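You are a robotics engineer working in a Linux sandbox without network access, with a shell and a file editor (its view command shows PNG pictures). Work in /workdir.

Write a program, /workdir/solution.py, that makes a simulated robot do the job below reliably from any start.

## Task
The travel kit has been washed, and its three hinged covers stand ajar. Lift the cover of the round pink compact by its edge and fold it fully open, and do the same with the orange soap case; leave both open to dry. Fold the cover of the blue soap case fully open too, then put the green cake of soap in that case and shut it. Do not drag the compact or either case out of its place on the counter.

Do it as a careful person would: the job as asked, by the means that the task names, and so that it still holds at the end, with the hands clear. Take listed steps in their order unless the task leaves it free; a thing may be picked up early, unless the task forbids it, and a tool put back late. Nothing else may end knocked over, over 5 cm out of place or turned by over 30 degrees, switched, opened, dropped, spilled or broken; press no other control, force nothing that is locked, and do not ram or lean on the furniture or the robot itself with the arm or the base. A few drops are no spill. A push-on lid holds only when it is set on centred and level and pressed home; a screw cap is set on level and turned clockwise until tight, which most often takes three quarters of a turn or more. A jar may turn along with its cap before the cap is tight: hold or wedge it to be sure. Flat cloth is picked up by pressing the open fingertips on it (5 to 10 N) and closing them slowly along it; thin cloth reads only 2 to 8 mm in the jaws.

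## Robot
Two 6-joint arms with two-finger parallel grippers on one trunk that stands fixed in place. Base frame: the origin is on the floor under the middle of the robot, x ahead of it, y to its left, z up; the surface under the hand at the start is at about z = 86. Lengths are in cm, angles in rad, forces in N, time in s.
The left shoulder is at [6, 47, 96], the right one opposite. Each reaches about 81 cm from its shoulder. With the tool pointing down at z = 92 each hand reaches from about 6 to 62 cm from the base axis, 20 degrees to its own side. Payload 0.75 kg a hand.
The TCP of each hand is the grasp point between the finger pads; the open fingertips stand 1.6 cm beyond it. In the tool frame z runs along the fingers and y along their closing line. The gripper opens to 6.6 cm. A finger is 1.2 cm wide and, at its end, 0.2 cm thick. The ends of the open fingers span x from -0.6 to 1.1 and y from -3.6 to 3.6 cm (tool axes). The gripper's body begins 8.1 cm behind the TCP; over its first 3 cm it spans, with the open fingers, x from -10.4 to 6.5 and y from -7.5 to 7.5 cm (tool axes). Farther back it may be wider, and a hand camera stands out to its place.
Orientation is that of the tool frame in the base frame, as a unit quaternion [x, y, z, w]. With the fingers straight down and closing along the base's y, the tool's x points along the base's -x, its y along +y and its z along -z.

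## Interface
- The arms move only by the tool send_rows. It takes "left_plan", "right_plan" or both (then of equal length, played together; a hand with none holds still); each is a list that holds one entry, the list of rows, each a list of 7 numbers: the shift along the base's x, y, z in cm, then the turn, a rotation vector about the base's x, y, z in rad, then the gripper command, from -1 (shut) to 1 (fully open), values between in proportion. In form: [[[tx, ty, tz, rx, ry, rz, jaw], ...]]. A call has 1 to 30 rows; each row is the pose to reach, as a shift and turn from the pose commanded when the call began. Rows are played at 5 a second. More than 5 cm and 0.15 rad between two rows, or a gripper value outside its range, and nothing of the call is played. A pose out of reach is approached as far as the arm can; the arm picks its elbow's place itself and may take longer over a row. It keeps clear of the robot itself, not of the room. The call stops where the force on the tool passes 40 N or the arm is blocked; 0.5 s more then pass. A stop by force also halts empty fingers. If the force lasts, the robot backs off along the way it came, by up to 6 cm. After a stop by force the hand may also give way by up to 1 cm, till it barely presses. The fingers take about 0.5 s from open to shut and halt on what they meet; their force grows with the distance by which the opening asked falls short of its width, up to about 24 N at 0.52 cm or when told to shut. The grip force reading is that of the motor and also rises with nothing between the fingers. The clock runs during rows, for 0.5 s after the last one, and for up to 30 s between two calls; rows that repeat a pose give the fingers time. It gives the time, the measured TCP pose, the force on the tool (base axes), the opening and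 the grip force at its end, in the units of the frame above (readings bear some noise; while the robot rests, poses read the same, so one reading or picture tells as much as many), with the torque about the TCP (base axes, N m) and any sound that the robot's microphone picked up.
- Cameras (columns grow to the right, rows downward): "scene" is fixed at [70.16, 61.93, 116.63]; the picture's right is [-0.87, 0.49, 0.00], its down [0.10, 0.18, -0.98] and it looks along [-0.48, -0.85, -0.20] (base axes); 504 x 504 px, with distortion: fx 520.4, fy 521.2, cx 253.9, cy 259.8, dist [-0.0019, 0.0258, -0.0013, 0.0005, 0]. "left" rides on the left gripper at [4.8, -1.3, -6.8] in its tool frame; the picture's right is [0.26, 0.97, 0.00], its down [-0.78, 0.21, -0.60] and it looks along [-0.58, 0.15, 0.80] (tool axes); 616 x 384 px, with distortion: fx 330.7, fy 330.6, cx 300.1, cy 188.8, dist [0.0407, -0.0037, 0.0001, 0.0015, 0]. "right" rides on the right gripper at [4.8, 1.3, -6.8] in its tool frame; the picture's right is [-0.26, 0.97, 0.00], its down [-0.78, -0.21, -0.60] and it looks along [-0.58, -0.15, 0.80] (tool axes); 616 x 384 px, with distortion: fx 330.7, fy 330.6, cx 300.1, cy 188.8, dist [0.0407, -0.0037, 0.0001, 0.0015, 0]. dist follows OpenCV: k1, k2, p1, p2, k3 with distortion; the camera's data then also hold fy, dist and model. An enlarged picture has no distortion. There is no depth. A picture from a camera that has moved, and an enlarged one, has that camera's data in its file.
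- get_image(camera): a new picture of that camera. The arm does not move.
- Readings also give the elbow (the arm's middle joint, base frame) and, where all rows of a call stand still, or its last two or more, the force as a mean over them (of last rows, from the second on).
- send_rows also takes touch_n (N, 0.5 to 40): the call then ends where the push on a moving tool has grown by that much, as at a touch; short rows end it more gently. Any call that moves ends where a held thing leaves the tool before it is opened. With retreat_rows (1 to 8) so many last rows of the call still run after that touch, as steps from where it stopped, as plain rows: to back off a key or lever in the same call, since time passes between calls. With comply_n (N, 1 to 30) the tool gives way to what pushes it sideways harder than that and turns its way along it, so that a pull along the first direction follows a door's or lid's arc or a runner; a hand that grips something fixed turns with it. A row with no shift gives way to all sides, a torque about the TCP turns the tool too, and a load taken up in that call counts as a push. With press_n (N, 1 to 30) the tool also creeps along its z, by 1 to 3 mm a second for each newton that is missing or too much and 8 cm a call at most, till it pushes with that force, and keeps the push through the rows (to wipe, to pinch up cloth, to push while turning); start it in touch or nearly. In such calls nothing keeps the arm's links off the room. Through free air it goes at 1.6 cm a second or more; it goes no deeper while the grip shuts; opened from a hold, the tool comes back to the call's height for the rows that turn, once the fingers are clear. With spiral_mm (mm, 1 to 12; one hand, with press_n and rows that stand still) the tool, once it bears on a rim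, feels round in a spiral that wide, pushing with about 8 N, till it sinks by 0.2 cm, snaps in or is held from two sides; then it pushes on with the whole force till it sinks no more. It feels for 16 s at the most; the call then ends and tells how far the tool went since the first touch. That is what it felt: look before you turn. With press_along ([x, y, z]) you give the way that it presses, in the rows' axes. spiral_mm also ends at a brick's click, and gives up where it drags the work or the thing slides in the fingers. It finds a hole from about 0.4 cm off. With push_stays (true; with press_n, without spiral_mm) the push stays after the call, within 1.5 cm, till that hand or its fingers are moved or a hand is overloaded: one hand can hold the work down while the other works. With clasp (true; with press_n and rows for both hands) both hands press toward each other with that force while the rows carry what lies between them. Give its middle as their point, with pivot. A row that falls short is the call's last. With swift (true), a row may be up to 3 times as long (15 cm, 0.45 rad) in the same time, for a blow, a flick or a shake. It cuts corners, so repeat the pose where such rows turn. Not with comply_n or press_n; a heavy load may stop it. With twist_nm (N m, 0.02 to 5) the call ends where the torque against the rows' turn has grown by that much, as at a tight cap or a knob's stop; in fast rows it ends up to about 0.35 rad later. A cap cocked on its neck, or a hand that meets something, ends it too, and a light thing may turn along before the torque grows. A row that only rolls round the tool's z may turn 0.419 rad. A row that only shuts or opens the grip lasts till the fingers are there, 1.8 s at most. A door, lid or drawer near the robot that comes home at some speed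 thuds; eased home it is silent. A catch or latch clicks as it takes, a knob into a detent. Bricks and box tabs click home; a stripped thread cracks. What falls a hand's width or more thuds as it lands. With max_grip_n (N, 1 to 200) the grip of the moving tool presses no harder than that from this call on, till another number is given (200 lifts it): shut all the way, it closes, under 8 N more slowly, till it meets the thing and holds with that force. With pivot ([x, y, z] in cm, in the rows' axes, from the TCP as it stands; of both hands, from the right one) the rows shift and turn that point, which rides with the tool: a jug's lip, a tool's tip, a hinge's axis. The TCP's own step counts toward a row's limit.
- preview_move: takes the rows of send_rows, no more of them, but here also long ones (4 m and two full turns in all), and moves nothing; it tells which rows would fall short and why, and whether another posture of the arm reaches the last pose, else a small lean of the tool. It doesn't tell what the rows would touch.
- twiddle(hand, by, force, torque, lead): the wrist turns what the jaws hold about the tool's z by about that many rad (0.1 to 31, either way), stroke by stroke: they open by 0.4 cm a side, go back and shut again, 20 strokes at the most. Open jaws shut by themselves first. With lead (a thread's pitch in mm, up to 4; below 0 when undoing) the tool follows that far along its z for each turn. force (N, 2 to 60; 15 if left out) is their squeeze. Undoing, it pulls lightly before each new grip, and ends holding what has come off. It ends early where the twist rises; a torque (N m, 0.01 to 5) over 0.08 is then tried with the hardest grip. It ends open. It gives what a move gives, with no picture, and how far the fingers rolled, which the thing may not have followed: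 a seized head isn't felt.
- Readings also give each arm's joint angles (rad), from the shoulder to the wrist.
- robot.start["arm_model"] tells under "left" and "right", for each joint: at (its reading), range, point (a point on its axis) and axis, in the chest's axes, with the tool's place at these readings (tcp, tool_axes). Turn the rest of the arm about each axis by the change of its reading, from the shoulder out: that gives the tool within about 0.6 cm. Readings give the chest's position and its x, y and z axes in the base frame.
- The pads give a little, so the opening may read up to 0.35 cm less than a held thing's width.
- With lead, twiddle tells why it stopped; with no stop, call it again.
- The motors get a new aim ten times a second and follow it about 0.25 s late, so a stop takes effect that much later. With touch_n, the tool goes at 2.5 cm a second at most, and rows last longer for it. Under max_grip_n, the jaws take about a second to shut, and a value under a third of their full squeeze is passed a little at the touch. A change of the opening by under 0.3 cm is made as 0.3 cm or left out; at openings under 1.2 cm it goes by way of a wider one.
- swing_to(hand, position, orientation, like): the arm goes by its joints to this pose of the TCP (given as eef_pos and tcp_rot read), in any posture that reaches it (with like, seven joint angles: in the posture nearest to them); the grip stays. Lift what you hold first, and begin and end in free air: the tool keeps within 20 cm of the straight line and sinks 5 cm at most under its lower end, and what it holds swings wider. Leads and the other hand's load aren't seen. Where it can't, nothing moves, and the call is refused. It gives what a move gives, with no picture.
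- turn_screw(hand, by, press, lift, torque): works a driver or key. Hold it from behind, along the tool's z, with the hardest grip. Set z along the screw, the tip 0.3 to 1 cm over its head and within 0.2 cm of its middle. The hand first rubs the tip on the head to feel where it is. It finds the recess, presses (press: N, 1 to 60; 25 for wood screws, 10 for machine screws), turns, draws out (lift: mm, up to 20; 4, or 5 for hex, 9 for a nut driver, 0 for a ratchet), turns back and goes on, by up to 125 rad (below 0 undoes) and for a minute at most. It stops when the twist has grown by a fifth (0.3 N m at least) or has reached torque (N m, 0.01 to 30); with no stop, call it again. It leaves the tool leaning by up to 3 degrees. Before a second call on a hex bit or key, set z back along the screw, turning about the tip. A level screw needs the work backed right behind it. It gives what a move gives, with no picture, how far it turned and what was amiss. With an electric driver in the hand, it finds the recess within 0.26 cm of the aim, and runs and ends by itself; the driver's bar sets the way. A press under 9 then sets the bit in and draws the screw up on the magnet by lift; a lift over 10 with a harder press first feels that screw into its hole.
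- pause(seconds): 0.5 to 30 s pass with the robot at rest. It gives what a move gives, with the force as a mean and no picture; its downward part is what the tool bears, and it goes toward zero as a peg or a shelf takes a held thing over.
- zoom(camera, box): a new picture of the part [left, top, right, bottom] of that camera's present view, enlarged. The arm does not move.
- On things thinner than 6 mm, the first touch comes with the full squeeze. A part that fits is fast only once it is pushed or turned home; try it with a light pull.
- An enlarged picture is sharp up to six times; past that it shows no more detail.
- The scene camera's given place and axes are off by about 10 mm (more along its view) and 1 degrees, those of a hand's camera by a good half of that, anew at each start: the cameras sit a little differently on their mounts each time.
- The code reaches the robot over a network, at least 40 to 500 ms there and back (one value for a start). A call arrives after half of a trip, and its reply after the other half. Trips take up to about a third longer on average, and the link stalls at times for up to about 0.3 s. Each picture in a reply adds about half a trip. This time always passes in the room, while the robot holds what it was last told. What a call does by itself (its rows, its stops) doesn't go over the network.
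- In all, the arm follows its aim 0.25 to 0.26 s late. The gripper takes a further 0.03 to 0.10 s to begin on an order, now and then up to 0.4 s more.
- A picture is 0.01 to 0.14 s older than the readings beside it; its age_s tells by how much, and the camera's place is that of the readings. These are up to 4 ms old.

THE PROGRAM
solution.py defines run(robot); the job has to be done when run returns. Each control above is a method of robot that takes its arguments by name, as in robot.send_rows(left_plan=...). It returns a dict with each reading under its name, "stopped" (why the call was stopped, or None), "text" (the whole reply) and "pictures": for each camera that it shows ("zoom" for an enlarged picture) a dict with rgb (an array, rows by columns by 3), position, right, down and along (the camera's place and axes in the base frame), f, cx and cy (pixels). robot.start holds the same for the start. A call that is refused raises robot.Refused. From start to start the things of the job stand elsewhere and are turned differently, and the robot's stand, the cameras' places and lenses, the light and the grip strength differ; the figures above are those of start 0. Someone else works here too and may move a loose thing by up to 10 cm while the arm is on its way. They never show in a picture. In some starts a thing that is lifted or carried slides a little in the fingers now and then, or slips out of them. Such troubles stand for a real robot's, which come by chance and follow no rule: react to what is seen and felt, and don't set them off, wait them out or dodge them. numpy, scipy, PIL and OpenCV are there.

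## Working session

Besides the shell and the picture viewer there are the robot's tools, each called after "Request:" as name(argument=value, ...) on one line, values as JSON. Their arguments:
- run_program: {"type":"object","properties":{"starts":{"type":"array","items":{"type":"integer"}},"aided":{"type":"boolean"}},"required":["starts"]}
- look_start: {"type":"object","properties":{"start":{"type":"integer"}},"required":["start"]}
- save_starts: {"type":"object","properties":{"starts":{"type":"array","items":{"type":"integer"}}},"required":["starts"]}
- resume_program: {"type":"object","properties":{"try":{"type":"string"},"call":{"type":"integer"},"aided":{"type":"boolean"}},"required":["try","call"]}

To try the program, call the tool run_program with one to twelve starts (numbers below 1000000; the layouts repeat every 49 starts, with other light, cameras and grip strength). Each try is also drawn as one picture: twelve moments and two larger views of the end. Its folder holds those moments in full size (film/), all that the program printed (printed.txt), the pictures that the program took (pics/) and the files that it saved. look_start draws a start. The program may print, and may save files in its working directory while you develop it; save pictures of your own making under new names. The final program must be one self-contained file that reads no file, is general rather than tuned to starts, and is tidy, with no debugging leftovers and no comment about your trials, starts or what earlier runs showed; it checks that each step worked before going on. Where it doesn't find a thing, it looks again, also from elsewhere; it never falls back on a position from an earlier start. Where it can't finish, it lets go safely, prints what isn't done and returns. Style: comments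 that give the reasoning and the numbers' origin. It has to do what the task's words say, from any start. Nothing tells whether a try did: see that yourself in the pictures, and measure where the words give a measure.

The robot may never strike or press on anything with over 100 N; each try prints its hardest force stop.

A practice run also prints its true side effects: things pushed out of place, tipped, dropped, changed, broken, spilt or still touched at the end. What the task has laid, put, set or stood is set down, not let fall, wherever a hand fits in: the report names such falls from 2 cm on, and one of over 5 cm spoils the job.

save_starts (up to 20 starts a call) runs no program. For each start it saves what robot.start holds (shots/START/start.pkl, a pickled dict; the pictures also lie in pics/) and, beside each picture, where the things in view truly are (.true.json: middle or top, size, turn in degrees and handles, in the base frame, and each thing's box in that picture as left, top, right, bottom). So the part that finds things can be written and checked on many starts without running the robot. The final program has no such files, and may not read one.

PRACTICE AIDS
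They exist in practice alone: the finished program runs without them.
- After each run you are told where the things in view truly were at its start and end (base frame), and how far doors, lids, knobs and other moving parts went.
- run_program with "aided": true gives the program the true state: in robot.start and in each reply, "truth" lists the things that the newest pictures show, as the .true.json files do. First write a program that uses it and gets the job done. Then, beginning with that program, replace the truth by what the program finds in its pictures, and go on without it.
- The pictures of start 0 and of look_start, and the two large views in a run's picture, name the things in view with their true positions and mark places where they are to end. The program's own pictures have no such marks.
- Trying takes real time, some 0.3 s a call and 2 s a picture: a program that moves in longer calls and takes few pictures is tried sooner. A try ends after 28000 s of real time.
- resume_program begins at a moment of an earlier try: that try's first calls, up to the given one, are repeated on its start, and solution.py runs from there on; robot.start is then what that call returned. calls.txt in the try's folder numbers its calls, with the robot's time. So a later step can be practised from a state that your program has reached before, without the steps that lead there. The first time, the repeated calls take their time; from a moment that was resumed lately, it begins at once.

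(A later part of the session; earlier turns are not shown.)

```bash
cd /workdir; cat src/70_job.py
```

```text
# ---------------------------------------------------------------- the job

NEAR_ENOUGH = 5 * DEG  # a cover's angle is measured to about 1.5 degrees
PRESS_FORCES = (9, 16, 23, 29, 35)  # N, tried in turn till the catch clicks; a catch takes up to about 25
SOAP_GRIP = 15  # N
ATTEMPTS = 8
# Spots to look at (ahead, and to the arm's own side), so that the counter within reach shows twice.
OVERVIEW = ((48, 28), (48, 12), (28, 0), (32, 20))


class Job:
    def __init__(self, robot):
        self.robot, self.world = robot, World()
        self.arms = [Arm(robot, self.world, side) for side in SIDES]
        self.working = None

    def take(self, arm):
        """Let this arm work; the other one gets out of its way."""
        if self.working not in (None, arm):
            self.working.park()
        self.working = arm

    def overview(self, distance=44, swing=0.0):
        """Pictures of the counter from each hand."""
        views = []
        for arm in self.arms:
            self.take(arm)
            views += arm.views_of([(np.array([x, -SIDES[arm.side] * y, COUNTER]), distance, swing) for x, y in OVERVIEW])
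        return views

    def survey(self):
        """Calibrate the cameras and find all four things."""
        for arm in self.arms:
            arm.park()
        views = self.overview()
        for side in SIDES:
            any(self.world.learn_mount(view) for view in views if view.side == side)
        for thing in self.world.things:
            for swing in (0.5, -0.5, None):
                if self.world.find(views, thing):
                    break
                if swing is None:
                    raise GiveUp(f"{thing.name} is nowhere to be seen")
                views += self.overview(38, swing)

    def locate(self, thing):
        """Look for a thing afresh: round its last place, then all over the counter."""
        views, last = [], thing.frame()[0]
        for arm in sorted(self.arms, key=lambda arm: arm is not self.working):
            self.take(arm)
            views += arm.views_of([(last, 40, 0), (last, 33, 0.5), (last, 33, -0.5)])
            if self.world.find(views, thing):
                return
        if not self.world.find(views + self.overview(), thing):
            raise GiveUp(f"{thing.name} is nowhere to be seen")

    def measure(self, arm, thing, lookout, touched=False):
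        """Measure a thing from close by. Tells whether it is about as it was believed to be. Once it
        was touched, its cover may stand at any angle."""
        believed = thing.pose
        self.take(arm)
        arm.travel(lookout)
        arm.set_opening(FULL_GAP)
        self.view = arm.look()
        if (touched or not self.world.track(self.view, thing, GOOD_FIT)) and not self.world.find([self.view], thing):
            self.locate(thing)
            self.take(arm)
            arm.travel(lookout)
        return np.all(np.abs(thing.pose - believed) < [1.5, 1.5, 6 * DEG, 2.5 * DEG])

    def reach_for(self, arm, thing, lookout, poses):
        """Measure a thing and bring the hand to the first of these poses in its frame. Tells whether
        the thing is still there, so that the hand may go on."""
        for _ in range(2):
            if not self.measure(arm, thing, lookout):
                return False
            place, tool, opening, _ = thing.placed(poses)[0]
            arm.set_opening(opening)
            arm.travel(arm.joints(place, tool), pace=2)
            # This closest picture counts most. If the fingers hide too much, a second look from
            # the lookout has to do for showing that nobody moved the thing.
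            self.world.loosen(thing, NEW_SPREAD / 12)
            if self.world.track(arm.look(), thing, least_seen=0.15):
                break
        return True

    def spread(self, arm, poses):
        """Put the fingers in under a cover and spread them."""
        place, tool, _, _ = poses[1]
        arm.line(place - 1.5 * tool[:, 2] + 0.15 * UP, tool)
        arm.settle()
        arm.line(place + 0.15 * UP, tool, pace=0.7)
        sunk = 0.2  # what finger and rim give under the load; the readings correct it
        for _ in range(2):
            arm.follow([arm.leaning(place - sunk * UP, tool, HOLD_DOWN)], pace=1.5, touching=True)
            sunk = place[2] - arm.pose()[0][2]
        print('sunk %.2f' % sunk)
        if sunk > 0.9:
            raise Blocked("the lower finger does not meet the base")
        # The fingers step half-way through each step of the hand. Joints stick and jump in a
        # pause, so only the last steps go singly, to feel for the hinge's stop.
        steps = [(arm.leaning(place - sunk * UP, tool, HOLD_DOWN), opening) for place, tool, opening, _ in poses[1:-1]]
        path = between([q for q, _ in steps], parts=2)
        openings = np.repeat([opening for _, opening in steps], 2)[1:-1].tolist()
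        done = 0
        for step in range(max(len(steps) - 3, 1), len(steps)):
            arm.follow(path[done:2 * step], openings=openings[done:2 * step], touching=True)
            done, (place, tool, opening, _) = 2 * step, poses[step + 1]
            if arm.gap < opening - 0.25:
                break
        # The lower finger lets go of the base before the fingers shut, or it would drag it along.
        arm.follow([arm.joints(place + (0.1 - sunk) * UP, tool)], openings=[arm.gap - 0.4], touching=True)
        arm.set_opening(0)
        arm.line(place + 0.1 * UP - APPROACH * tool[:, 2], tool)

    def push(self, arm, poses):
        """Push a cover toward shut, and press it home if it gets there."""
        _, (place, tool, _, _), *stroke, clear, away = poses
        arm.line(place, tool)
        arm.clicked = False
        arm.follow([arm.joints(place, tool) for place, tool, _, _ in stroke], pace=0.5, touching=True)
        place, _, _, angle = stroke[-1]
        for force in PRESS_FORCES if angle == 0 else ():
            arm.follow([arm.leaning(place - 0.2 * UP, tool, force)], pace=0.5, hold=2, touching=True)
            if arm.clicked:
                break
        arm.line(*clear[:2], pace=0.7)
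        arm.line(*away[:2])

    def stands_at(self, thing, goal):
        if goal:  # only a stroke against the hinge's stop ends at an exact angle
            return thing.pose[3] > goal - (NEAR_ENOUGH if goal == thing.shape.full_open else 15 * DEG)
        # A cover that only rests on its catch stands 2.5 degrees open: the click tells better.
        return thing.pose[3] < (NEAR_ENOUGH if any(arm.clicked for arm in self.arms) else 1 * DEG)

    def move_cover(self, thing, goal):
        """Work on a cover, stroke by stroke, till it is seen to stand at this angle."""
        for _ in range(ATTEMPTS):
            if self.stands_at(thing, goal):
                return
            choices = opening_choices(thing, goal) if goal else islice(shutting_choices(self.arms, thing), 300)
            arm, lookout, poses, info = best_plan(self.arms, thing, choices)
            print('plan', thing.name[4:], arm.side, np.round(info, 2))
            if self.reach_for(arm, thing, lookout, poses):
                try:
                    (self.spread if goal else self.push)(arm, thing.placed(poses))
                except Blocked:
                    arm.withdraw(0)
                self.world.reset(thing, [*thing.pose[:3], min(poses[-1][3], thing.shape.full_open)])
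                self.measure(arm, thing, lookout, touched=True)
        if not self.stands_at(thing, goal):
            raise GiveUp(f"the cover of {thing.name} stays at {thing.pose[3] / DEG:.0f} degrees")

    def open_cover(self, thing):
        """Fold a cover fully open, or for now as far as it keeps out of the blue cover's way."""
        self.move_cover(thing, self.world.free_angle(thing))

    def leave_open(self):
        """Make sure that the two covers stand fully open in the end."""
        for thing in self.world.things[:2]:
            self.locate(thing)
            self.move_cover(thing, thing.shape.full_open)

    def soap_in_hand(self, arm, grip):
        """Where the soap truly sits in the hand (the TCP's pose in its frame), from a picture."""
        view, (place, tool) = arm.look(), arm.pose()
        heading = tool @ grip[1].T
        spread = np.zeros((7, 7))
        spread[:3, :3] = tool @ np.diag([0.7, 0.15, 0.5]) ** 2 @ tool.T
        spread[3:6, 3:6] = tool @ np.diag(np.array([3, 8, 2]) * DEG) ** 2 @ tool.T
        spread[6, 6] = 1
        origin = place - heading @ grip[0]
        fit = Fit(view, self.world.soap, origin, heading, 0, spread)
        _inhand(self, arm, view, fit, origin, heading, tool)
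        heading = turn(fit.change[3:6]) @ heading
        return (place - origin - fit.change[:3]) @ heading, heading.T @ tool

    def carry(self, carry):
        """From just before the soap: take it, carry it low to its target and set it down."""
        arm, grip = carry.arm, tips_at(GRIP_HEIGHT, carry.take)
        (place, tool), = self.world.soap.placed([grip])
        arm.line(place - 2 * tool[:, 2], tool)
        arm.settle()
        arm.line(place, tool, pace=0.7)
        arm.settle()
        arm.set_opening(0, max_grip_n=SOAP_GRIP)
        if not 4.6 < arm.gap < 5.6:
            raise Blocked("the fingers did not close on the soap's width")
        soap = (Soap.base - grip[0]) @ grip[1]
        start = raised(place, tool, soap)
        route = carry_route(arm, start, raised(*release_pose(carry.target, soap, carry.leave), soap), soap)
        if route is None:
            raise Blocked("there is no way for the soap")
        arm.line(*start)
        arm.follow(route, pace=2)
        grip = self.soap_in_hand(arm, grip)
        place, tool = release_pose(carry.target, (Soap.base - grip[0]) @ grip[1], carry.leave)
        arm.line(place + UP, tool, pace=0.7)
        arm.settle()
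        # Fingers that cannot open are against the case's walls, and would lift it: try higher.
        for higher in (0, 0.35, 0.7, 1.2):
            arm.line(place + higher * UP, tool, pace=0.5)
            arm.set_opening(RELEASE_GAP)
            if arm.gap > RELEASE_GAP - 0.1:
                break
            arm.set_opening(arm.gap - 0.35)
        arm.line(place + 2 * UP, tool)
        arm.withdraw(FULL_GAP)

    def move_soap(self, into_case):
        """One try at carrying the soap. Tells whether it is then seen in the case."""
        soap, blue = self.world.soap, self.world.blue
        carry, lookout = plan_soap(self.world, self.arms, into_case)
        arm, grip = carry.arm, backed_off((*tips_at(GRIP_HEIGHT, carry.take), FULL_GAP, 0))
        print('plan soap', arm.side, 'cost %.2f' % carry.cost, 'direct' if carry.target is blue else carry.target.pose[:2])
        beside = arm.lookout(carry.target, arm.joints(*carry.target.placed([backed_off(tips_at(3, carry.leave))])[0]))[1]
        if carry.target is blue and not self.measure(arm, blue, beside):
            return False
        if not self.reach_for(arm, soap, lookout, [grip]):
            return False
        try:
            self.carry(carry)
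            self.world.reset(soap, [*carry.target.pose[:3], 0])
        except Blocked as stop:
            print('carry', stop)
            self.world.reset(soap, [*arm.pose()[0][:2], *soap.pose[2:]])
            arm.withdraw(FULL_GAP)
        if carry.target is blue:
            self.measure(arm, blue, beside, touched=True)
            within, around = self.world.soap_in_case(self.view)
            print('soap in case %.2f %.3f' % (within, around))
            if within > 0.15:
                return True
        self.locate(soap)
        return False

    def open_blue(self):
        """Fold the blue cover open. Where it would come to hang over the soap, that is moved away first."""
        def awkwardness():
            return min(cheapest(holds(arm, self.world.soap)) for arm in self.arms)

        for _ in range(ATTEMPTS):
            now = awkwardness()
            with self.world.blue_open():
                if awkwardness() <= now + 2:
                    break
            self.move_soap(into_case=False)
        self.move_cover(self.world.blue, Case.full_open)

    def put_soap_in(self):
        if not any(self.move_soap(into_case=True) for _ in range(ATTEMPTS)):
            raise GiveUp("the soap does not get into the case")


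def run(robot):
    job = Job(robot)
    world = job.world
    steps = [("finding the things", job.survey),
             ("opening the compact", partial(job.open_cover, world.compact)),
             ("opening the orange case", partial(job.open_cover, world.orange)),
             ("opening the blue case", job.open_blue),
             ("putting the soap in", job.put_soap_in),
             ("shutting the blue case", partial(job.move_cover, world.blue, 0)),
             ("checking the open covers", job.leave_open)]
    try:
        while steps:
            steps[0][1]()
            steps.pop(0)
    except (GiveUp, Blocked, robot.Refused) as trouble:
        print(f"Stopped: {trouble}. Not done: {', '.join(name for name, _ in steps)}.")
    job.working.park()
```

```bash
cd /workdir; cat src/10_base.py src/20_things.py src/40_world.py
```

```text
import re
from contextlib import contextmanager
from copy import copy
from functools import cache, partial
from itertools import islice, product
from typing import NamedTuple

import cv2
import numpy as np
from scipy.ndimage import map_coordinates
from scipy.spatial.transform import Rotation

DEG = np.pi / 180
UP = np.array([0.0, 0.0, 1.0])
COUNTER = 86.0  # height of the counter, from the robot's description
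SIDES = {"left": -1, "right": 1}


class GiveUp(Exception):
    """A step cannot be done."""


def turn(vector):
    return cv2.Rodrigues(np.asarray(vector, float))[0]


def turn_vector(matrix):
    return Rotation.from_matrix(matrix).as_rotvec()


def about_y(angle):
    c, s = np.cos(angle), np.sin(angle)
    return np.array([[c, 0, s], [0, 1, 0], [-s, 0, c]])


def about_z(angle):
    c, s = np.cos(angle), np.sin(angle)
    return np.array([[c, -s, 0], [s, c, 0], [0, 0, 1]])


def unit(vector):
    return vector / np.linalg.norm(vector)


def axes(first, second):
    """A right-handed frame along `first`, its second axis as near to `second` as can be."""
    first = unit(first)
    second = unit(second - first * (second @ first))
    return np.c_[first, second, np.cross(first, second)]


def wrap(angle):
    return (angle + np.pi) % (2 * np.pi) - np.pi


def shortfall(value, wanted):
    """A planning cost: 0 where a margin is as large as wanted, 1 where there is none."""
    return max(0.0, 1 - value / wanted) ** 2


# ---------------------------------------------------------------- arm and hand geometry
# Link lengths and joint ranges are those of robot.start["arm_model"]; the upper arm has a
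# 6 cm crank at the elbow. Joints: waist, shoulder, elbow, forearm roll, wrist pitch, tool roll.

UPPER_ARM, FOREARM, WRIST_TO_TCP, CRANK = 30.594, 30.0, 19.97, np.arctan2(6, 30)
# The ranges are narrowed so that the arm is never quite stretched and the wrist never straight:
# the robot's own solver then has one posture to choose from.
JOINT_LOW = np.array([-2.9, -1.7, CRANK + 0.22, -2.95, 0.22, -2.95])
JOINT_HIGH = np.array([2.9, 1.17, 2.95, 2.95, 2.12, 2.95])


def shoulder(side):
    return np.array([6.0, -47.0 * SIDES[side], 96.0])


def forward(side, q):
    """Place and axes of the TCP at these joint angles."""
    s = SIDES[side]
    waist = about_z(s * q[0])
    forearm = waist @ about_y(q[1] + q[2])
    tool = forearm @ about_z(s * q[3]) @ about_y(q[4]) @ about_z(s * q[5])
    elbow = shoulder(side) + UPPER_ARM * (waist @ about_y(q[1] + CRANK))[:, 2]
    return elbow + FOREARM * forearm[:, 2] + WRIST_TO_TCP * tool[:, 2], tool


def inverse(side, place, tool):
    """Joint angles for a TCP pose, elbow up. Out of reach, the elbow comes out below its range."""
    s = SIDES[side]
    wrist = place - WRIST_TO_TCP * tool[:, 2] - shoulder(side)
    heading = np.arctan2(wrist[1], wrist[0])
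    cosine = (wrist @ wrist - UPPER_ARM ** 2 - FOREARM ** 2) / (2 * UPPER_ARM * FOREARM)
    bend = np.arccos(np.clip(cosine, -1, 1))
    lean = (np.arctan2(np.hypot(*wrist[:2]), wrist[2])
            - np.arctan2(FOREARM * np.sin(bend), UPPER_ARM + FOREARM * np.cos(bend)))
    m = (about_z(heading) @ about_y(lean + bend)).T @ tool
    return np.array([s * heading, lean - CRANK, bend + CRANK, s * np.arctan2(m[1, 2], m[0, 2]),
                     np.arccos(np.clip(m[2, 2], -1, 1)), s * np.arctan2(m[2, 1], -m[2, 0])])


def joint_margin(q):
    """How far (rad) these postures stay inside the joint ranges; below 0 they are unusable."""
    return min(np.min(q - JOINT_LOW), np.min(JOINT_HIGH - q))


def posture_cost(q):
    """The planning cost of these postures. With its elbow bent by under 0.65 rad, an arm reads
    its joints' friction as up to 40 N, which sets off the force stop."""
    margin, bend = joint_margin(q), np.min(q[..., 2]) - CRANK
    return shortfall(margin, 0.25) + 30 * shortfall(bend, 0.85) + shortfall(bend, 1.3) if margin > 0 else np.inf


FULL_GAP, TIP = 6.6, 1.6  # widest opening; fingertips beyond the TCP


def finger_section(back):
    """A finger's cross-section `back` cm behind its tip, as measured in pictures of the hand:
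    its two edges along the tool's x, and its inner and outer face beyond half the opening."""
    return (np.minimum(0.69 + 0.28 * back, 2.95), -np.minimum(0.3 + 0.36 * back, 2.8),
            0.02 + 0.095 * np.minimum(back, 4.6), np.minimum(0.15 + 0.47 * back, 2.65))


def finger_points(backs, across):
    high, low, inner, outer = finger_section(backs)
    return np.vstack([np.c_[low + (high - low) * share, face, TIP - backs]
                      for share in np.linspace(0, 1, across) for face in (inner, outer)])


def block_points(x0, x1, half_y, back0, back1):
    spans = ((x0, x1), (-half_y, half_y), (TIP - back1, TIP - back0))
    grid = np.meshgrid(*[np.linspace(a, b, int((b - a) / 2) + 2) for a, b in spans])
    return np.stack(grid, -1).reshape(-1, 3)


FINGER = finger_points(np.r_[np.arange(0, 5, 0.35), 5.5:9.5:1.0], 3)
# Behind the fingers: their rail, the motor and wrist, and a camera housing to either side.
HAND_BODY = np.vstack([block_points(-2, 2, 7.5, 9.4, 12), block_points(-3.7, 3.2, 3.5, 12, 23),
                       block_points(2, 6.5, 2.8, 9.4, 11.8), block_points(-11, -3.7, 2.3, 11.2, 15)])
FOREARM_END = np.array(list(product((-3, 3), (-3, 0, 3), range(-18, 1, 3))))  # along z up to the wrist


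def both_fingers(points, gap):
    one = points + [0, gap / 2, 0]
    return [one, one * [1, -1, 1]]


def hand_points(gap):
    return np.vstack([*both_fingers(FINGER, gap), HAND_BODY])


def camera_mount(side):
    """The hand camera's nominal place and axes (right, down, along) in the tool frame."""
    s = SIDES[side]
    return (np.array([4.753, 1.263 * s, -6.82]),
            axes(np.array([-0.2561 * s, 0.9666, 0.0]), np.array([-0.7755, -0.2055 * s, -0.597])))


# ---------------------------------------------------------------- the things
# A thing's frame has its origin under its middle on the counter, x toward the hinge (across the
# soap) and y along the hinge (along the soap). Sizes are measured from outlines in pictures.

def ring(half_x, half_y, radius, z):
    """A rectangle with round corners at height z."""
    angle = np.repeat(np.arange(4), 6) * np.pi / 2 + np.tile(np.linspace(0, np.pi / 2, 6), 4)
    corner = np.repeat([[1, 1], [-1, 1], [-1, -1], [1, -1]], 6, 0) * [half_x - radius, half_y - radius]
    return np.c_[corner + radius * np.c_[np.cos(angle), np.sin(angle)], np.full(24, z)]


def slab(half_x, half_y, radius, z0, z1, lower_edge=0.0, upper_edge=0.0):
    """Corner points of a rounded block; its lower and upper edges are rounded by the given radii."""
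    rings = []
    for edge, z, inward in ((lower_edge, z0, 1), (upper_edge, z1, -1)):
        for angle in (0, np.pi / 4, np.pi / 2) if edge else (0,):
            inset = edge * (1 - np.sin(angle))
            rings.append(ring(half_x - inset, half_y - inset, max(radius - inset, 0.01),
                              z + inward * edge * (1 - np.cos(angle))))
    return np.vstack(rings)


def disc(radius, z0, z1):
    angle = np.arange(32) * np.pi / 16
    return np.vstack([np.c_[radius * np.cos(angle), radius * np.sin(angle), np.full(32, z)] for z in (z0, z1)])


def pillow():
    def squarish(degrees, power):
        circle = np.c_[np.cos(degrees * DEG), np.sin(degrees * DEG)]
        return np.sign(circle) * np.abs(circle) ** (2 / power)

    outline = squarish(np.arange(0, 360, 15), 2.8) * [2.63, 4.03]
    return np.vstack([np.c_[outline * scale, np.full(24, 1.3 + 1.33 * height)]
                      for scale, height in squarish(np.arange(-75, 76, 25), 4.2)])


def box_distance(points, middle, half):
    beyond = np.abs(points - middle) - half
    return np.linalg.norm(np.maximum(beyond, 0), axis=-1) + np.minimum(beyond.max(-1), 0)


def slab_distance(points, middle, half, radius):
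    """Signed distance from a block whose upright edges are rounded."""
    offset = points - middle
    aside = box_distance(offset[:, :2], 0, np.array(half[:2]) - radius)
    return box_distance(np.c_[np.maximum(aside, 0), offset[:, 2]], 0, (radius, half[2]))


class Case:
    """A soap case: an open box of 6.8 x 10 x 3.2 with 0.2 walls, and a cover with a tab."""
    hinge, full_open = np.array([3.4, 0, 3.3]), 130 * DEG
    base = slab(3.4, 5, 1.23, 0.13, 3.12, lower_edge=0.48)
    cover = [slab(3.4, 5, 1.21, 0, 1.12, 0.52, 0.52) - [3.35, 0, 0], slab(0.5, 1.21, 0.1, 0.12, 0.4) - [6.85, 0, 0]]

    @staticmethod
    def base_distance(points):
        return np.maximum(slab_distance(points, (0, 0, 1.6), (3.4, 5, 1.6), 1.2),
                          -slab_distance(points, (0, 0, 5.3), (3.2, 4.8, 5), 1.0))

    @staticmethod
    def cover_distance(points):
        return np.minimum(slab_distance(points, (-3.4, 0, 0.55), (3.4, 5, 0.55), 1.2),
                          box_distance(points, (-7.0, 0, 0.27), (0.45, 1.2, 0.2)))


class Compact:
    """The compact: two discs of 7 cm across, with powder in the lower one."""
    hinge, full_open = np.array([3.5, 0, 1.1]), 125 * DEG
    base = disc(3.48, 0.05, 1.0)
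    cover = [disc(3.43, 0, 0.56) - [3.45, 0, 0]]
    powder = disc(2.79, 1.0, 1.02)

    @staticmethod
    def base_distance(points):
        return slab_distance(points, (0, 0, 0.5), (3.5, 3.5, 0.5), 3.5)

    @staticmethod
    def cover_distance(points):
        return slab_distance(points, (-3.5, 0, 0.3), (3.5, 3.5, 0.3), 3.5)


class Soap:
    """The cake of soap: a pillow of 5.2 x 8 x 2.6."""
    hinge, full_open = np.zeros(3), 0.0
    base, cover = pillow(), []

    @staticmethod
    def base_distance(points):
        return box_distance(points, (0, 0, 1.3), (1.8, 3.2, 0.5)) - 0.8


def from_cover(shape, points, angle):
    """Signed distance of points in a thing's frame from its cover at this angle."""
    return shape.cover_distance((points - shape.hinge) @ about_y(angle))


class Colour(NamedTuple):
    """Hue (degrees), its width and the least saturation, from pictures under many lights."""
    hue: float
    width: float
    saturation: float


PINK, BEIGE, ORANGE = Colour(338, 22, 0.05), Colour(28, 14, 0.10), Colour(27, 16, 0.20)
BLUE, GREEN = Colour(221, 16, 0.20), Colour(142, 19, 0.10)


class Thing:
    """A thing of the job. Its pose is (x, y, heading of its frame, angle of its cover)."""

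    def __init__(self, name, shape, colour):
        self.name, self.shape, self.colour = name, shape, colour
        self.pose = None

    def frame(self, pose=None):
        x, y, heading, _ = self.pose if pose is None else pose
        return np.array([x, y, COUNTER]), about_z(heading)

    def solids(self, angle):
        """The convex parts in the thing's frame, the base first."""
        return [self.shape.base] + [part @ about_y(angle).T + self.shape.hinge for part in self.shape.cover]

    def placed(self, poses):
        """Tool poses (place, axes, ...) in the thing's frame, taken to the base frame."""
        origin, heading = self.frame()
        return [(origin + heading @ place, heading @ tool, *rest) for place, tool, *rest in poses]

    def distance(self, points):
        """Signed distance of points in the base frame from the thing."""
        origin, heading = self.frame()
        local = (points - origin) @ heading
        distance = self.shape.base_distance(local)
        if self.shape.cover:
            distance = np.minimum(distance, from_cover(self.shape, local, self.pose[3]))
        return distance


# ---------------------------------------------------------------- what is known
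# The hands are not where their readings say. One Kalman filter therefore estimates, from all
# pictures, the things' poses together with each arm's errors: six joint offsets, the shift (3)
# and tilt (2) of its foot, and the shift (3) and turn (3) of its camera on the mount.

ARM_SPREAD = np.r_[np.array([0.8, 1, 1, 2.5, 2.5, 2.5]) * DEG, [0.4] * 3, [0.5 * DEG] * 2, [0.6] * 3, [0.5 * DEG] * 3]
# What that model leaves unexplained in one picture: shift, turn, cover angle.
VIEW_NOISE = np.diag(np.r_[[0.08] * 3, [0.4 * DEG] * 3, 0.7 * DEG] ** 2)
NEW_SPREAD = np.array([2.0, 2.0, 15 * DEG, 15 * DEG])  # of a pose that was only guessed
POSE_PARTS = [0, 1, 5, 6]  # where a pose's four numbers stand among those of a Fit
FAIR_FIT, GOOD_FIT = 0.52, 0.66  # right fits mostly reach 0.7; a base that fits without its cover, up to 0.6

# The counter is bare round the kit and in front of it. Clutter begins this far behind and beside
# the kit's outer things, and is this tall: a jug and cups on the right, spools on the left.
TALL_CLUTTER = 14.5
CLUTTER = [("compact", (3.5, -18), TALL_CLUTTER), ("compact", (16, -5.5), 6), ("orange", (5, 18), 6)]
# A row of machines stands along the wall. Their low feet begin 6 cm before it, and a lever rises
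# from HEADROOM to overhang the counter by 12.5 cm.
BACK_ROW, HEADROOM = 73.0, 24.0
TRUNK_RADIUS = 6.0


class World:
    def __init__(self):
        self.compact, self.soap = Thing("the pink compact", Compact, PINK), Thing("the soap", Soap, GREEN)
        self.orange, self.blue = Thing("the orange case", Case, ORANGE), Thing("the blue case", Case, BLUE)
        self.things = [self.compact, self.orange, self.blue, self.soap]
        self.state = np.zeros(50)
        self.spread = np.diag(np.r_[ARM_SPREAD, ARM_SPREAD, np.tile(NEW_SPREAD, 4)] ** 2)
        self.slot = {"left": slice(0, 17), "right": slice(17, 34)}
        self.slot.update({thing: slice(34 + 4 * k, 38 + 4 * k) for k, thing in enumerate(self.things)})

    def tool_pose(self, side, q, errors=None):
        """The true pose of the TCP at these joint readings."""
        errors = self.state[self.slot[side]] if errors is None else errors
        place, tool = forward(side, q + errors[:6])
        tilt = turn([*errors[9:11], 0])
        return tilt @ (place - shoulder(side)) + shoulder(side) + errors[6:9], tilt @ tool

    def joints(self, side, place, tool):
        """The joint readings at which the TCP truly has this pose."""
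        errors = self.state[self.slot[side]]
        tilt = turn([*errors[9:11], 0])
        place = (place - shoulder(side) - errors[6:9]) @ tilt + shoulder(side)
        return inverse(side, place, tilt.T @ tool) - errors[:6]

    def clearance(self, points, but=()):
        """The least distance of these points from the things (but those named), and that from the
        parts of the counter that hold clutter. Glass and dark levers do not show well in pictures,
        so the hand stays out of those parts altogether."""
        x, height = points[:, 0], points[:, 2] - COUNTER
        if any(thing.pose is None for thing in self.things):
            return np.full(2, height.min() - TALL_CLUTTER)
        distances = []
        for neighbour, (back, aside), tall in CLUTTER:
            corner = getattr(self, neighbour).pose[:2] + [back, aside]
            middle = (corner[0] + 50, corner[1] + np.sign(aside) * 50, COUNTER)
            distances.append(slab_distance(points, middle, (50, 50, tall), 5))
        distances += [np.maximum(BACK_ROW - 6 - x, height - 4.5), BACK_ROW - x,
                      np.maximum(BACK_ROW - 12.5 - x, (HEADROOM - height - 0.55 * (x - BACK_ROW)) * 0.88),
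                      np.hypot(x, points[:, 1]) - TRUNK_RADIUS]
        return np.array([min(thing.distance(points).min() for thing in self.things if thing not in but), np.min(distances)])

    @contextmanager
    def blue_open(self):
        """Suppose the blue case to be open, for planning ahead."""
        pose = self.blue.pose
        self.blue.pose = np.r_[pose[:3], Case.full_open]
        yield
        self.blue.pose = pose

    def free_angle(self, thing):
        """How far a cover can open and still leave the blue case's cover room to swing."""
        origin, heading = self.blue.frame()
        sweep = np.vstack([part for angle in np.linspace(0, Case.full_open, 27) for part in self.blue.solids(angle)[1:]])
        sweep = np.vstack([sweep, between(sweep, parts=4)]) @ heading.T + origin
        origin, heading = thing.frame()
        for angle in np.arange(thing.shape.full_open, 90 * DEG, -5 * DEG):
            # A stroke that ends short of the hinge's stop ends less exactly, and needs more room.
            if from_cover(thing.shape, (sweep - origin) @ heading, angle).min() > (0.4 if angle == thing.shape.full_open else 1.1):
                break
        return angle

    def camera_pose(self, side, q, errors=None):
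        errors = self.state[self.slot[side]] if errors is None else errors
        place, tool = self.tool_pose(side, q, errors)
        offset, mount = camera_mount(side)
        return place + tool @ (offset + errors[11:14]), tool @ turn(errors[14:]) @ mount

    def set_camera(self, view):
        """Give a view its best known camera pose, and mask its fingers."""
        view.place, view.axes = self.camera_pose(view.side, view.joints)
        place, tool = self.tool_pose(view.side, view.joints)
        view.free[:] = 1
        view.hide([finger @ tool.T + place for finger in both_fingers(finger_points(np.array([0, 6.0]), 2), view.gap)])

    def update(self, effect, noise, change, gained):
        """Take in a fit that had `effect @ spread @ effect.T + noise` as its prior."""
        prior = np.linalg.inv(effect @ self.spread @ effect.T + noise)
        gain = self.spread @ effect.T @ prior
        self.state += gain @ change
        self.spread -= gain @ (np.linalg.inv(prior) - np.linalg.inv(prior + gained)) @ gain.T
        for thing in self.things:
            if thing.pose is not None:
                thing.pose = self.state[self.slot[thing]].copy()

    def learn_mount(self, view):
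        """Calibrate a camera on its fingers, before any thing was measured with it."""
        effect = np.eye(len(self.state))[self.slot[view.side]][11:]
        noise = np.diag(np.r_[[0.05] * 3, [0.2 * DEG] * 3] ** 2)
        error, gained, quality = fit_fingers(view, effect @ self.spread @ effect.T + noise)
        if quality > 0.7:
            self.update(effect, noise, error - effect @ self.state, gained)
        return quality > 0.7

    def reset(self, thing, pose, spread=NEW_SPREAD):
        """Forget all about a thing but this rough pose."""
        slot = self.slot[thing]
        thing.pose = self.state[slot] = np.array(pose, float)
        self.spread[slot, :] = self.spread[:, slot] = 0
        self.spread[slot, slot] = np.diag(spread ** 2)

    def loosen(self, thing, spread):
        """Allow for a thing having moved by about this much."""
        self.spread[self.slot[thing], self.slot[thing]] += np.diag(spread ** 2)

    def arm_effect(self, view, origin):
        """How each of the arm's errors makes a thing at `origin` appear shifted and turned."""
        effect = np.zeros((7, len(self.state)))
        slot = self.slot[view.side]
        for k, nudge in enumerate(np.eye(17) * 1e-4):
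            place, frame = self.camera_pose(view.side, view.joints, self.state[slot] + nudge)
            back = view.axes @ frame.T
            effect[:6, slot.start + k] = np.r_[back @ (origin - place) + view.place - origin, turn_vector(back)] / 1e-4
        return effect

    def track(self, view, thing, least_quality=FAIR_FIT, least_seen=0.5):
        """Refine a thing's pose if the view shows it where it was believed to be."""
        origin, heading = thing.frame()
        effect = self.arm_effect(view, origin)
        effect[POSE_PARTS, self.slot[thing]] = np.eye(4)
        spread = effect @ self.spread @ effect.T + VIEW_NOISE
        fit = Fit(view, thing, origin, heading, thing.pose[3], spread)
        # 30 is far out for a chi-square of seven numbers: the thing has moved, or this is not it.
        if fit.quality < least_quality or fit.seen < least_seen or fit.change @ np.linalg.solve(spread, fit.change) > 30:
            return None
        self.update(effect, VIEW_NOISE, fit.change, fit.gained)
        self.set_camera(view)
        return fit

    def fit_free(self, view, thing, pose, spread):
        """Fit a thing near a supposed pose without learning from it. Gives the fit and the pose."""
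        origin, heading = thing.frame(pose)
        effect = self.arm_effect(view, origin)
        own = np.zeros((7, 4))
        own[POSE_PARTS, range(4)] = spread
        whole = effect @ self.spread @ effect.T + VIEW_NOISE + own @ own.T
        fit = Fit(view, thing, origin, heading, pose[3], whole)
        scaled = np.linalg.solve(whole, fit.change)
        pose = pose + spread * (own.T @ scaled)
        if fit.change @ scaled > 30 or not -8 * DEG < pose[3] < thing.shape.full_open + 8 * DEG:
            fit.quality = 0.0
        return fit, pose

    def candidates(self, view, thing, anywhere):
        """Fits of a thing with their poses: near its last place, and anywhere in the view if asked."""
        angles = np.arange(0, thing.shape.full_open + 0.1, 16 * DEG)
        guesses = [np.r_[thing.pose[:3], angle] for angle in angles] if thing.pose is not None else []
        guesses += guess_poses(view, thing, angles) if anywhere else []
        found = [self.fit_free(view, thing, pose, NEW_SPREAD) for pose in guesses]
        return [(fit, pose) for fit, pose in found if fit.seen > 0.5]

    def find(self, views, thing):
        """Search views for a thing. Each candidate is tried in all of them. One view alone can
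        mistake which way a cover faces, or take clutter of a like colour for the thing, so it is
        only searched near the thing's last place, and has to fit well."""
        for view in views:
            self.set_camera(view)
        found = sorted((c for view in views for c in self.candidates(view, thing, len(views) > 1)),
                       key=lambda c: -c[0].quality)
        tried = []
        for fit, pose in found:
            if fit.quality < (FAIR_FIT if len(views) > 1 else GOOD_FIT) or len(tried) == 8:
                break
            if any(np.all(np.abs(np.r_[pose[:2] - other[:2], wrap(pose[2:] - other[2:])]) < NEW_SPREAD)
                   for _, other in tried):
                continue
            fits = [self.fit_free(view, thing, pose, NEW_SPREAD / 2)[0] for view in views]
            tried.append((sum(f.length * f.seen * (f.quality - 0.45) for f in fits if f.seen > 0.5), pose))
        if not tried or max(score for score, _ in tried) <= 0:
            return False
        self.reset(thing, max(tried, key=lambda t: t[0])[1])
        tracked = False
        for view in views:
            self.set_camera(view)
            tracked |= self.track(view, thing) is not None
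        return tracked

    def soap_in_case(self, view):
        """The shares of the blue case's mouth that show green, and that green covers just outside it."""
        origin, heading = self.blue.frame()
        green = view.mask(GREEN)
        masks = []
        for outline in (ring(3.6, 5.2, 1.4, 3.2), slab(4.4, 6, 2, 3.2, 5)):
            masks.append(np.zeros_like(view.free))
            cv2.fillConvexPoly(masks[-1], np.round(view.hull(outline @ heading.T + origin)).astype(np.int32), 1)
        mouth, around = masks[0] > 0, masks[1] > masks[0]
        return green[mouth].sum() / max(mouth.sum(), 1), green[around].sum() / max(mouth.sum(), 1)
```

```bash
cd /workdir; cat src/50_arm.py src/55_plan.py src/62_soap.py
```

```text
# ---------------------------------------------------------------- moving an arm

SAFE_ROOM = 3.0  # clearance wanted on the way; the hand's place is known to about half a centimetre
STRETCHED = CRANK + 0.8  # an elbow angle under which friction alone can read as 40 N
STOP_SAG = np.array([0, 0.6, 0.55, 0, 0, 0]) * DEG  # how far the joints sink below their command after a stop
COMPLIANCE = np.repeat([0.115, 0.27], 3) * DEG / 100  # of the joints, in rad for each N cm, from force readings


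class Blocked(Exception):
    """A move was stopped before its end."""


def joint_lag(q):
    """Where friction and weight leave each joint (rad off its command) after it has moved
    backward (first row) and forward (second row). Fitted to readings; it grows with the lever (cm)."""
    forearm = FOREARM * np.sin(q[1] + q[2])
    hand = forward("right", np.r_[0, q[1:]])[1][0, 2]
    reach, lever = UPPER_ARM * np.sin(q[1] + CRANK) + forearm + 4 * hand, forearm + 6 * hand
    return np.array([[0.15, 0.056 * reach, 0.03 * lever - 0.1, 0.1, 0.11 + 0.29 * hand, 0.1],
                     [-0.2, 0.008 * reach, 0.012 * lever - 0.48, -0.1, -0.14, -0.2]]) * DEG


def between(postures, step=0.1, parts=None):
    """Postures along the way through these: at most `step` rad apart, or so many for each leg."""
    return np.vstack([np.linspace(a, b, (parts or int(np.abs(b - a).max() / step) + 1) + 1)[1:]
                      for a, b in zip(postures, postures[1:])])


class Arm:
    """Moves one arm along paths of joint readings, commanding ahead by each joint's lag."""

    def __init__(self, robot, world, side):
        self.robot, self.world, self.side = robot, world, side
        self.clicked = False  # whether a catch was heard
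        self.read(robot.start)
        self.opening = FULL_GAP  # as commanded
        self.command = self.aim = self.q
        self.forwards = np.zeros(6, int)  # the way that each joint last moved
        self.extra_lag = np.zeros((2, 6))
        self.in_step = False  # whether self.command is what the robot holds
        # High in front of the own shoulder, out of the other arm's way.
        self.parked = inverse(side, shoulder(side) + [22, 0, 19], about_y(np.pi))

    def read(self, reply):
        self.reply = reply
        self.clicked |= "heard: click" in reply.get("text", "")
        self.q = np.delete(reply[self.side + "_joint angles"], 2)  # the third reading is a dummy
        self.gap = reply[self.side + "_finger_gap"]

    def pose(self, q=None):
        return self.world.tool_pose(self.side, self.q if q is None else q)

    def joints(self, place, tool):
        return self.world.joints(self.side, place, tool)

    def leaning(self, place, tool, force):
        """The joint aims at which the hand, borne at this pose, presses down with this force."""
        q = self.joints(place, tool)
        levers = np.array([self.pose(q + nudge)[0][2] - place[2] for nudge in np.eye(6) * 1e-4]) / 1e-4
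        return q - COMPLIANCE * levers * force

    def room(self, postures, opening=FULL_GAP, but=()):
        """The least clearances of the hand and forearm: from the things, from clutter and from the
        counter. The fingers are let 2 cm nearer to the counter than the hand's body."""
        points, lowest = [], np.inf
        for q in postures:
            place, tool = self.pose(q)
            forearm = about_z(SIDES[self.side] * q[0]) @ about_y(q[1] + q[2])
            points += [hand_points(opening) @ tool.T + place, FOREARM_END @ forearm.T + place - WRIST_TO_TCP * tool[:, 2]]
            lowest = min(lowest, points[-2][-len(HAND_BODY):, 2].min(), points[-2][:, 2].min() + 2)
        return np.r_[self.world.clearance(np.vstack(points), but), lowest - COUNTER - 0.5]

    def send(self, steps, **options):
        """Play (joint command, opening) steps. The robot takes rows relative to its last command."""
        stops = 0
        while steps:
            commands = [self.command] + [q for q, _ in steps]
            steps = [(q, opening) for last, (goal, opening) in zip(commands, steps)
                     for q in np.linspace(last, goal, self.rows_between(last, goal, 4.5) + 1)[1:]]
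            place, tool = forward(self.side, self.command)
            rows = []
            for q, opening in steps[:18]:  # 18 rows turn the tool by well under half a turn
                to_place, to_tool = forward(self.side, q)
                rows.append([*(to_place - place), *turn_vector(to_tool @ tool.T), 2 * opening / FULL_GAP - 1])
            self.read(self.robot.send_rows(**{self.side + "_plan": [np.array(rows).tolist()]}, **options))
            if not self.reply["stopped"]:
                (self.command, self.opening), steps = steps[len(rows) - 1], steps[len(rows):]
                continue
            self.command, self.in_step, stops = self.q - STOP_SAG, False, stops + 1
            row = re.search(r"row (\d+).*passed its limit", self.reply["stopped"])
            if not row or self.q[2] > STRETCHED or stops > 6:
                self.aim = self.q
                raise Blocked(self.reply["stopped"])
            steps = steps[int(row[1]) - 1:]  # only friction: the move goes on

    def rows_between(self, q0, q1, pace):
        """Rows needed at `pace` cm a row; a row may turn the tool by 0.15 rad at most."""
        place0, tool0 = forward(self.side, q0)
        place1, tool1 = forward(self.side, q0 + (q1 - q0) / 100)
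        return max(1, int(np.ceil(max(100 * np.linalg.norm(place1 - place0) / pace, np.abs(q1 - q0).max() / 0.15,
                                      100 * np.linalg.norm(turn_vector(tool1 @ tool0.T)) / 0.11))))

    def follow(self, path, pace=3.0, hold=1, touching=False, openings=None, **options):
        """Go through these postures. If openings are given, the fingers take each before its move."""
        steps, opening = [(self.command, self.opening)], self.opening
        for k, goal in enumerate(path):
            if openings and openings[k] != opening:
                opening = openings[k]
                steps.append((steps[-1][0], opening))
            count = max(self.rows_between(self.aim, goal, pace), self.rows_between(goal, self.aim, pace))
            self.forwards = np.where(np.abs(goal - self.aim) > 0.03 * DEG, goal > self.aim, self.forwards).astype(int)
            steps += [(aim - (joint_lag(aim) + self.extra_lag)[self.forwards, range(6)], opening)
                      for aim in np.linspace(self.aim, goal, count + 1)[1:]]
            self.aim = goal
        self.send(steps[1:] + steps[-1:] * hold, **options)
        if not touching:  # each move ends about 1 mm off by chance, so the lag is learnt slowly
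            self.extra_lag[self.forwards, range(6)] += 0.15 * np.clip(self.q - self.aim, -0.4 * DEG, 0.4 * DEG)

    def line(self, place, tool, pace=1.5, **options):
        """Move the TCP straight to a pose."""
        start, start_tool = self.pose(self.aim)
        swing = turn_vector(tool @ start_tool.T)
        count = int(max(np.linalg.norm(place - start) / 1.5, np.linalg.norm(swing) / 0.1)) + 1
        path = [self.joints(start + share * (place - start), turn(share * swing) @ start_tool)
                for share in np.arange(1, count + 1) / count]
        if joint_margin(np.array(path)) < -0.12:
            raise Blocked("a straight move leaves the arm's reach")
        self.follow(path, pace=pace, **options)

    def settle(self, tolerance=0.25):
        """Correct what is left between the aim and the readings."""
        goal = self.aim
        for _ in range(2):
            if np.linalg.norm(forward(self.side, self.q)[0] - forward(self.side, goal)[0]) < tolerance:
                break
            self.aim = self.q
            self.follow([goal])

    def set_opening(self, opening, **options):
        if opening != self.opening or options:
            self.send([(self.command, opening)] * 3, **options)

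    def withdraw(self, opening):
        """Let go of whatever the fingers hold or bear on, and back off along them."""
        self.set_opening(opening, max_grip_n=200)
        place, tool = self.pose(self.aim)
        self.follow([self.joints(place - step * tool[:, 2] + 0.2 * UP, tool) for step in (1.5, 3, 4.5)], pace=1.5)

    def get_in_step(self):
        """Only a swing gives the robot an absolute command; a short one upward is harmless."""
        q = np.clip(self.q - [0, 0.05, 0, 0, 0, 0], JOINT_LOW - 0.1, JOINT_HIGH + 0.05)
        place, tool = forward(self.side, q)
        self.read(self.robot.swing_to(hand=self.side, position=place.tolist(), like=np.insert(q, 2, 0).tolist(),
                                      orientation=Rotation.from_matrix(tool).as_quat().tolist()))
        self.command, self.aim, self.in_step = q, self.q, not self.reply["stopped"]

    def travel(self, goal, pace=3.0):
        """Go to a posture, with the shoulder and elbow drawn in on the way as far as room demands."""
        if not self.in_step:
            self.get_in_step()
        wanted = np.minimum(SAFE_ROOM, self.room([self.aim, goal], self.opening) - 0.2)
        routes = []
        for share, lift in ((0, 0), (0.3, 0), (0.3, 0.2), (0.6, 0), (0.6, 0.3), (1, 0), (1, 0.3)):
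            corners = [q + (share * (self.parked - q) - [0, lift, 0, 0, 0, 0]) * [0, 1, 1, 0, 0, 0] for q in (self.aim, goal)]
            spare = min(self.room(between([self.aim, *corners, goal], 0.06), self.opening) - wanted)
            routes.append((spare, corners if share else []))
            if spare >= 0:
                break
        corners = max(routes, key=lambda route: route[0])[1]
        self.follow(between([self.aim, *corners, goal], 0.4), pace=pace, hold=2)

    def look(self):
        picture = self.robot.get_image(camera=self.side)["pictures"][self.side]
        view = View(picture, self.side, FULL_GAP if self.opening == FULL_GAP else self.gap)
        self.world.set_camera(view)
        return view

    def viewpoint(self, target, distance, tool, up=0.08):
        """The posture for seeing `target` between the open fingers, `up` rad over the picture's middle."""
        offset, mount = camera_mount(self.side)
        return self.joints(target - tool @ (offset + distance * unit(mount @ [0, -up, 1])), tool)

    def overhead(self, target, distance, swing=0.0):
        """A posture for seeing a spot from above, from the shoulder's side turned by `swing`."""
        heading = np.arctan2(*(target - shoulder(self.side))[1::-1]) + swing
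        for lean in np.array([-8, 0, 8, 16, 24, 32]) * DEG:
            q = self.viewpoint(target, distance, about_z(heading) @ about_y(np.pi - lean))
            if joint_margin(q) > 0 and q[2] > STRETCHED - 0.1 and min(self.room([q])) > 1:
                return q
        return None

    def views_of(self, spots):
        """Pictures from above of those (place, distance, swing) that the arm can get to see."""
        views = []
        for spot in spots:
            q = self.overhead(*spot)
            if q is not None:
                self.travel(q)
                self.set_opening(FULL_GAP)
                views.append(self.look())
        return views

    def lookout(self, thing, near):
        """A posture for a close picture of a thing, with its cost. Best is one that differs little
        from the posture `near`, so that the arm errs alike in both, with a free way between them."""
        tool, target = self.pose(near)[1], thing.frame()[0] + 3.5 * UP
        upright = unit(np.cross(tool[:, 2], -UP) + 1e-6 * tool[:, 1])
        there = np.minimum(self.room([near], 0.0), SAFE_ROOM)
        found = [(1.0, self.overhead(target, 27))]
        for distance, steeper in product((21, 25, 30), (0, 0.3, 0.6, 0.9, -0.3)):
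            q = self.viewpoint(target, distance, turn(steeper * upright) @ tool, up=0.17)
            # Seen from under 35 degrees, a thing stands before clutter that may be of its colour.
            steep = unit(self.world.camera_pose(self.side, q)[0] - target)[2] > np.sin(35 * DEG)
            if steep and joint_margin(q) > 0 and np.abs(q - near).max() < 1.5 and q[2] > STRETCHED - 0.15:
                room = np.minimum(self.room([q]), self.room(between([q, near]), 0.0))
                if min(room - np.minimum(there, 1.5)) > -0.3:
                    found.append((shortfall(min(room - there) + SAFE_ROOM, SAFE_ROOM) + 0.02 * len(found), q))
                if min(room - there) > -0.2:
                    break
        return min((f for f in found if f[1] is not None), key=lambda f: f[0], default=(np.inf, None))

    def park(self):
        self.travel(self.parked)


# ---------------------------------------------------------------- choosing a stroke
# A stroke on a cover is a list of poses (place, tool axes, opening, cover angle) in the thing's frame.

APPROACH = 4.0  # the fingers go in and out along their own axis by this far
LEAST_ROOM = -0.45  # the hand's shape and the clutter's parts of the counter are drawn generously


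class Plan(NamedTuple):
    arm: Arm
    lookout: np.ndarray
    poses: list
    info: tuple


def backed_off(pose, distance=APPROACH):
    place, tool, *rest = pose
    return (place - distance * tool[:, 2], tool, *rest)


def best_plan(arms, thing, choices):
    """Of these (cost, stroke) choices, the one that an arm can do with most reach and room to spare."""
    ranked = []
    for (own_cost, poses, info), arm in product(choices, arms):
        postures = np.array([arm.joints(place, tool) for place, tool, _, _ in thing.placed(poses)])
        jerk = np.abs(np.diff(postures[1:-1], axis=0)).max()  # large where the wrist is nearly straight
        if jerk < 0.8:
            ranked.append((own_cost + posture_cost(postures) + 0.2 * jerk, arm, postures, poses, info + (postures[:, 2].min() - CRANK, jerk)))
    least, best = np.inf, None
    for cost, arm, postures, poses, info in sorted(ranked, key=lambda choice: choice[0]):
        if cost >= least:
            break
        room = np.min([arm.room([postures[k]], poses[k][2], [thing]) for k in (0, 1, -1, -2, *range(2, len(poses) - 2, 2))], 0)
        cost += 3 * shortfall(min(room), SAFE_ROOM) + 3 * shortfall(room[0], 1)
        if min(room) > LEAST_ROOM and cost < least:
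            extra, lookout = arm.lookout(thing, postures[0])
            if cost + extra < least:
                least, best = cost + extra, Plan(arm, lookout, poses, info + (min(room), extra, cost + extra))
    if best is None:
        raise GiveUp(f"no hand can get at the cover of {thing.name}")
    return best


# ---------------------------------------------------------------- moving the soap
# The soap is gripped across its width. The hand may pitch freely about the closing line, which
# lets it reach far; what it pitches or rolls between taking and leaving the soap tilts the soap.

GRIP_HEIGHT = 1.7  # fingertips high on the soap's upright sides, so that it hangs low in the case
RELEASE_GAP = 5.55  # the soap's 5.2 and a little
CARRY_HEIGHT = 4.3  # of the soap's underside: over the rim, but low in case it slips out
FINGERTIPS = np.array([0.2, 0, TIP])


class Hold(NamedTuple):
    """A way to have the fingers across the soap, or across the case: tool axes in that frame."""
    cost: float
    pitch: float
    tool: np.ndarray


class Carry(NamedTuple):
    cost: float
    arm: Arm
    take: np.ndarray
    target: Thing
    leave: np.ndarray


def tips_at(height, tool):
    return height * UP - tool @ FINGERTIPS, tool


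def holds(arm, thing):
    """The ways in which an arm can get at the soap or into the case, and back out."""
    world, found = arm.world, []
    height, opening, rolls = (GRIP_HEIGHT, FULL_GAP, [0]) if thing.shape is Soap else (3, RELEASE_GAP, range(-32, 33, 8))
    for flip, pitch, roll in product((90, -90), range(-48, 49, 8), rolls):
        tool = about_y(roll * DEG) @ about_z(flip * DEG) @ about_y(np.pi - pitch * DEG)
        poses = thing.placed([tips_at(height, tool), backed_off(tips_at(height, tool), APPROACH)])
        postures = np.array([arm.joints(*pose) for pose in poses])
        cost = posture_cost(postures)
        room = min(arm.room(postures, opening, [world.soap, thing])) if cost < np.inf else 0
        if room > 0:
            # Slanting fingers get less deep into the case, which leaves the soap a longer fall.
            found.append(Hold(cost + 2 * shortfall(room, 2) + (pitch / 90) ** 2 + (roll / 18) ** 2, pitch, tool))
    return found


def carries(arm, takes, target, leaves):
    """Pairs of holds. The soap may come down tilted by 16 degrees end to end."""
    return [Carry(take.cost + leave.cost + ((take.pitch - leave.pitch) / 25) ** 2, arm, take.tool, target, leave.tool)
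            for take in takes for leave in leaves if abs(take.pitch - leave.pitch) <= 16]


def release_pose(target, soap, tool):
    """The lowest pose in which the held soap (points in the tool frame) can be let go: on the
    counter, or else with neither it nor the opened fingers touching the case."""
    soap = soap @ tool.T
    middle = (soap.min(0) + soap.max(0)) / 2
    if target.shape is Soap:
        return target.placed([(-np.r_[middle[:2], soap[:, 2].min()], tool)])[0]
    fingers = np.vstack(both_fingers(finger_points(np.arange(0, 5, 0.15), 3), RELEASE_GAP)) @ tool.T
    for height, aside in product(np.arange(1.6, 6, 0.1), (0, 0.15, -0.15, 0.3, -0.3)):
        place = np.array([aside, 0, height]) - middle
        if Case.base_distance(fingers + place - 0.25 * UP).min() > 0 and Case.base_distance(soap + place).min() > 0.1:
            break
    return target.placed([(place, tool)])[0]


def raised(place, tool, soap):
    """This pose lifted till the held soap is at the height for carrying."""
    return place + (COUNTER + CARRY_HEIGHT - (soap @ tool.T + place)[:, 2].min()) * UP, tool


def carry_route(arm, start, goal, soap):
    """Postures that carry the soap between two poses, round the open covers or else over them."""
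    swing = turn_vector(goal[1] @ start[1].T)
    along = unit((goal[0] - start[0]) * [1, 1, 0] + 1e-6)
    aside = np.cross(UP, along)
    detours = [[start[0] + side * aside, goal[0] + side * aside + past * along]
               for side in (4, -4, 8, -8, 12, -12) for past in (0, -5)]
    points = np.vstack([soap, hand_points(RELEASE_GAP)])
    for detour in [[], *detours, [start[0] + 7 * UP, goal[0] + 7 * UP]]:
        places = np.vstack([start[0], between([start[0], *detour, goal[0]], 2.0)])
        poses = [(place, turn(k / (len(places) - 1) * swing) @ start[1]) for k, place in enumerate(places)]
        postures = np.array([arm.joints(*pose) for pose in poses])
        if joint_margin(postures) > -0.05 and np.abs(np.diff(postures, axis=0)).max() < 0.8:
            rooms = np.array([arm.world.clearance(points @ tool.T + place, [arm.world.soap]) for place, tool in poses])
            if np.all(rooms > np.minimum(rooms[[0, -1]].min(0), 1.0) - 0.3):
                return postures
    return None


def first_workable(choices):
    """The first of these carries that has a route, with a lookout for measuring the soap."""
    for carry in choices[:12]:
        arm, grip = carry.arm, tips_at(GRIP_HEIGHT, carry.take)
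        soap = (Soap.base - grip[0]) @ grip[1]
        start, goal = arm.world.soap.placed([grip])[0], release_pose(carry.target, soap, carry.leave)
        if carry_route(arm, raised(*start, soap), raised(*goal, soap), soap) is not None:
            lookout = arm.lookout(arm.world.soap, arm.joints(*backed_off(start, APPROACH)))[1]
            if lookout is not None:
                return carry, lookout
    return None


def cheapest(choices):
    return min((choice.cost for choice in choices), default=np.inf)


def plan_soap(world, arms, into_case):
    """A carry of the soap into the blue case; or, if that is awkward or not yet wanted, to a spot on
    the counter from which it is easier: nearer the other arm, lying another way or clear of a cover."""
    def pairs(takes, target, leaves):
        return sorted((c for arm in arms for c in carries(arm, takes[arm], target, leaves[arm])), key=lambda c: c.cost)

    takes = {arm: holds(arm, world.soap) for arm in arms}
    with world.blue_open():
        leaves = {arm: holds(arm, world.blue) for arm in arms}
    best = min(map(cheapest, leaves.values()))
    direct = first_workable(pairs(takes, world.blue, leaves)) if into_case else None
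    if direct and direct[0].cost < best + 1.2:
        return direct
    spots = sorted(product(range(22, 46, 4), range(-16, 17, 4)), key=lambda spot: np.linalg.norm(spot - world.soap.pose[:2]))
    for spot, heading in product(spots, np.arange(0, 180, 30) * DEG):
        target = copy(world.soap)
        target.pose = np.r_[spot, heading, 0]
        with world.blue_open():
            if min(world.clearance(Soap.base * [0, 0, 1] + [*spot, COUNTER], [world.soap])) < 7:
                continue
            there = {arm: holds(arm, target) for arm in arms}
        if cheapest(pairs(there, world.blue, leaves)) < best + 0.5:
            plan = first_workable(pairs(takes, target, there))
            if plan:
                return plan
    if not direct:
        raise GiveUp("no hand can take the soap to the blue case")
    return direct
```

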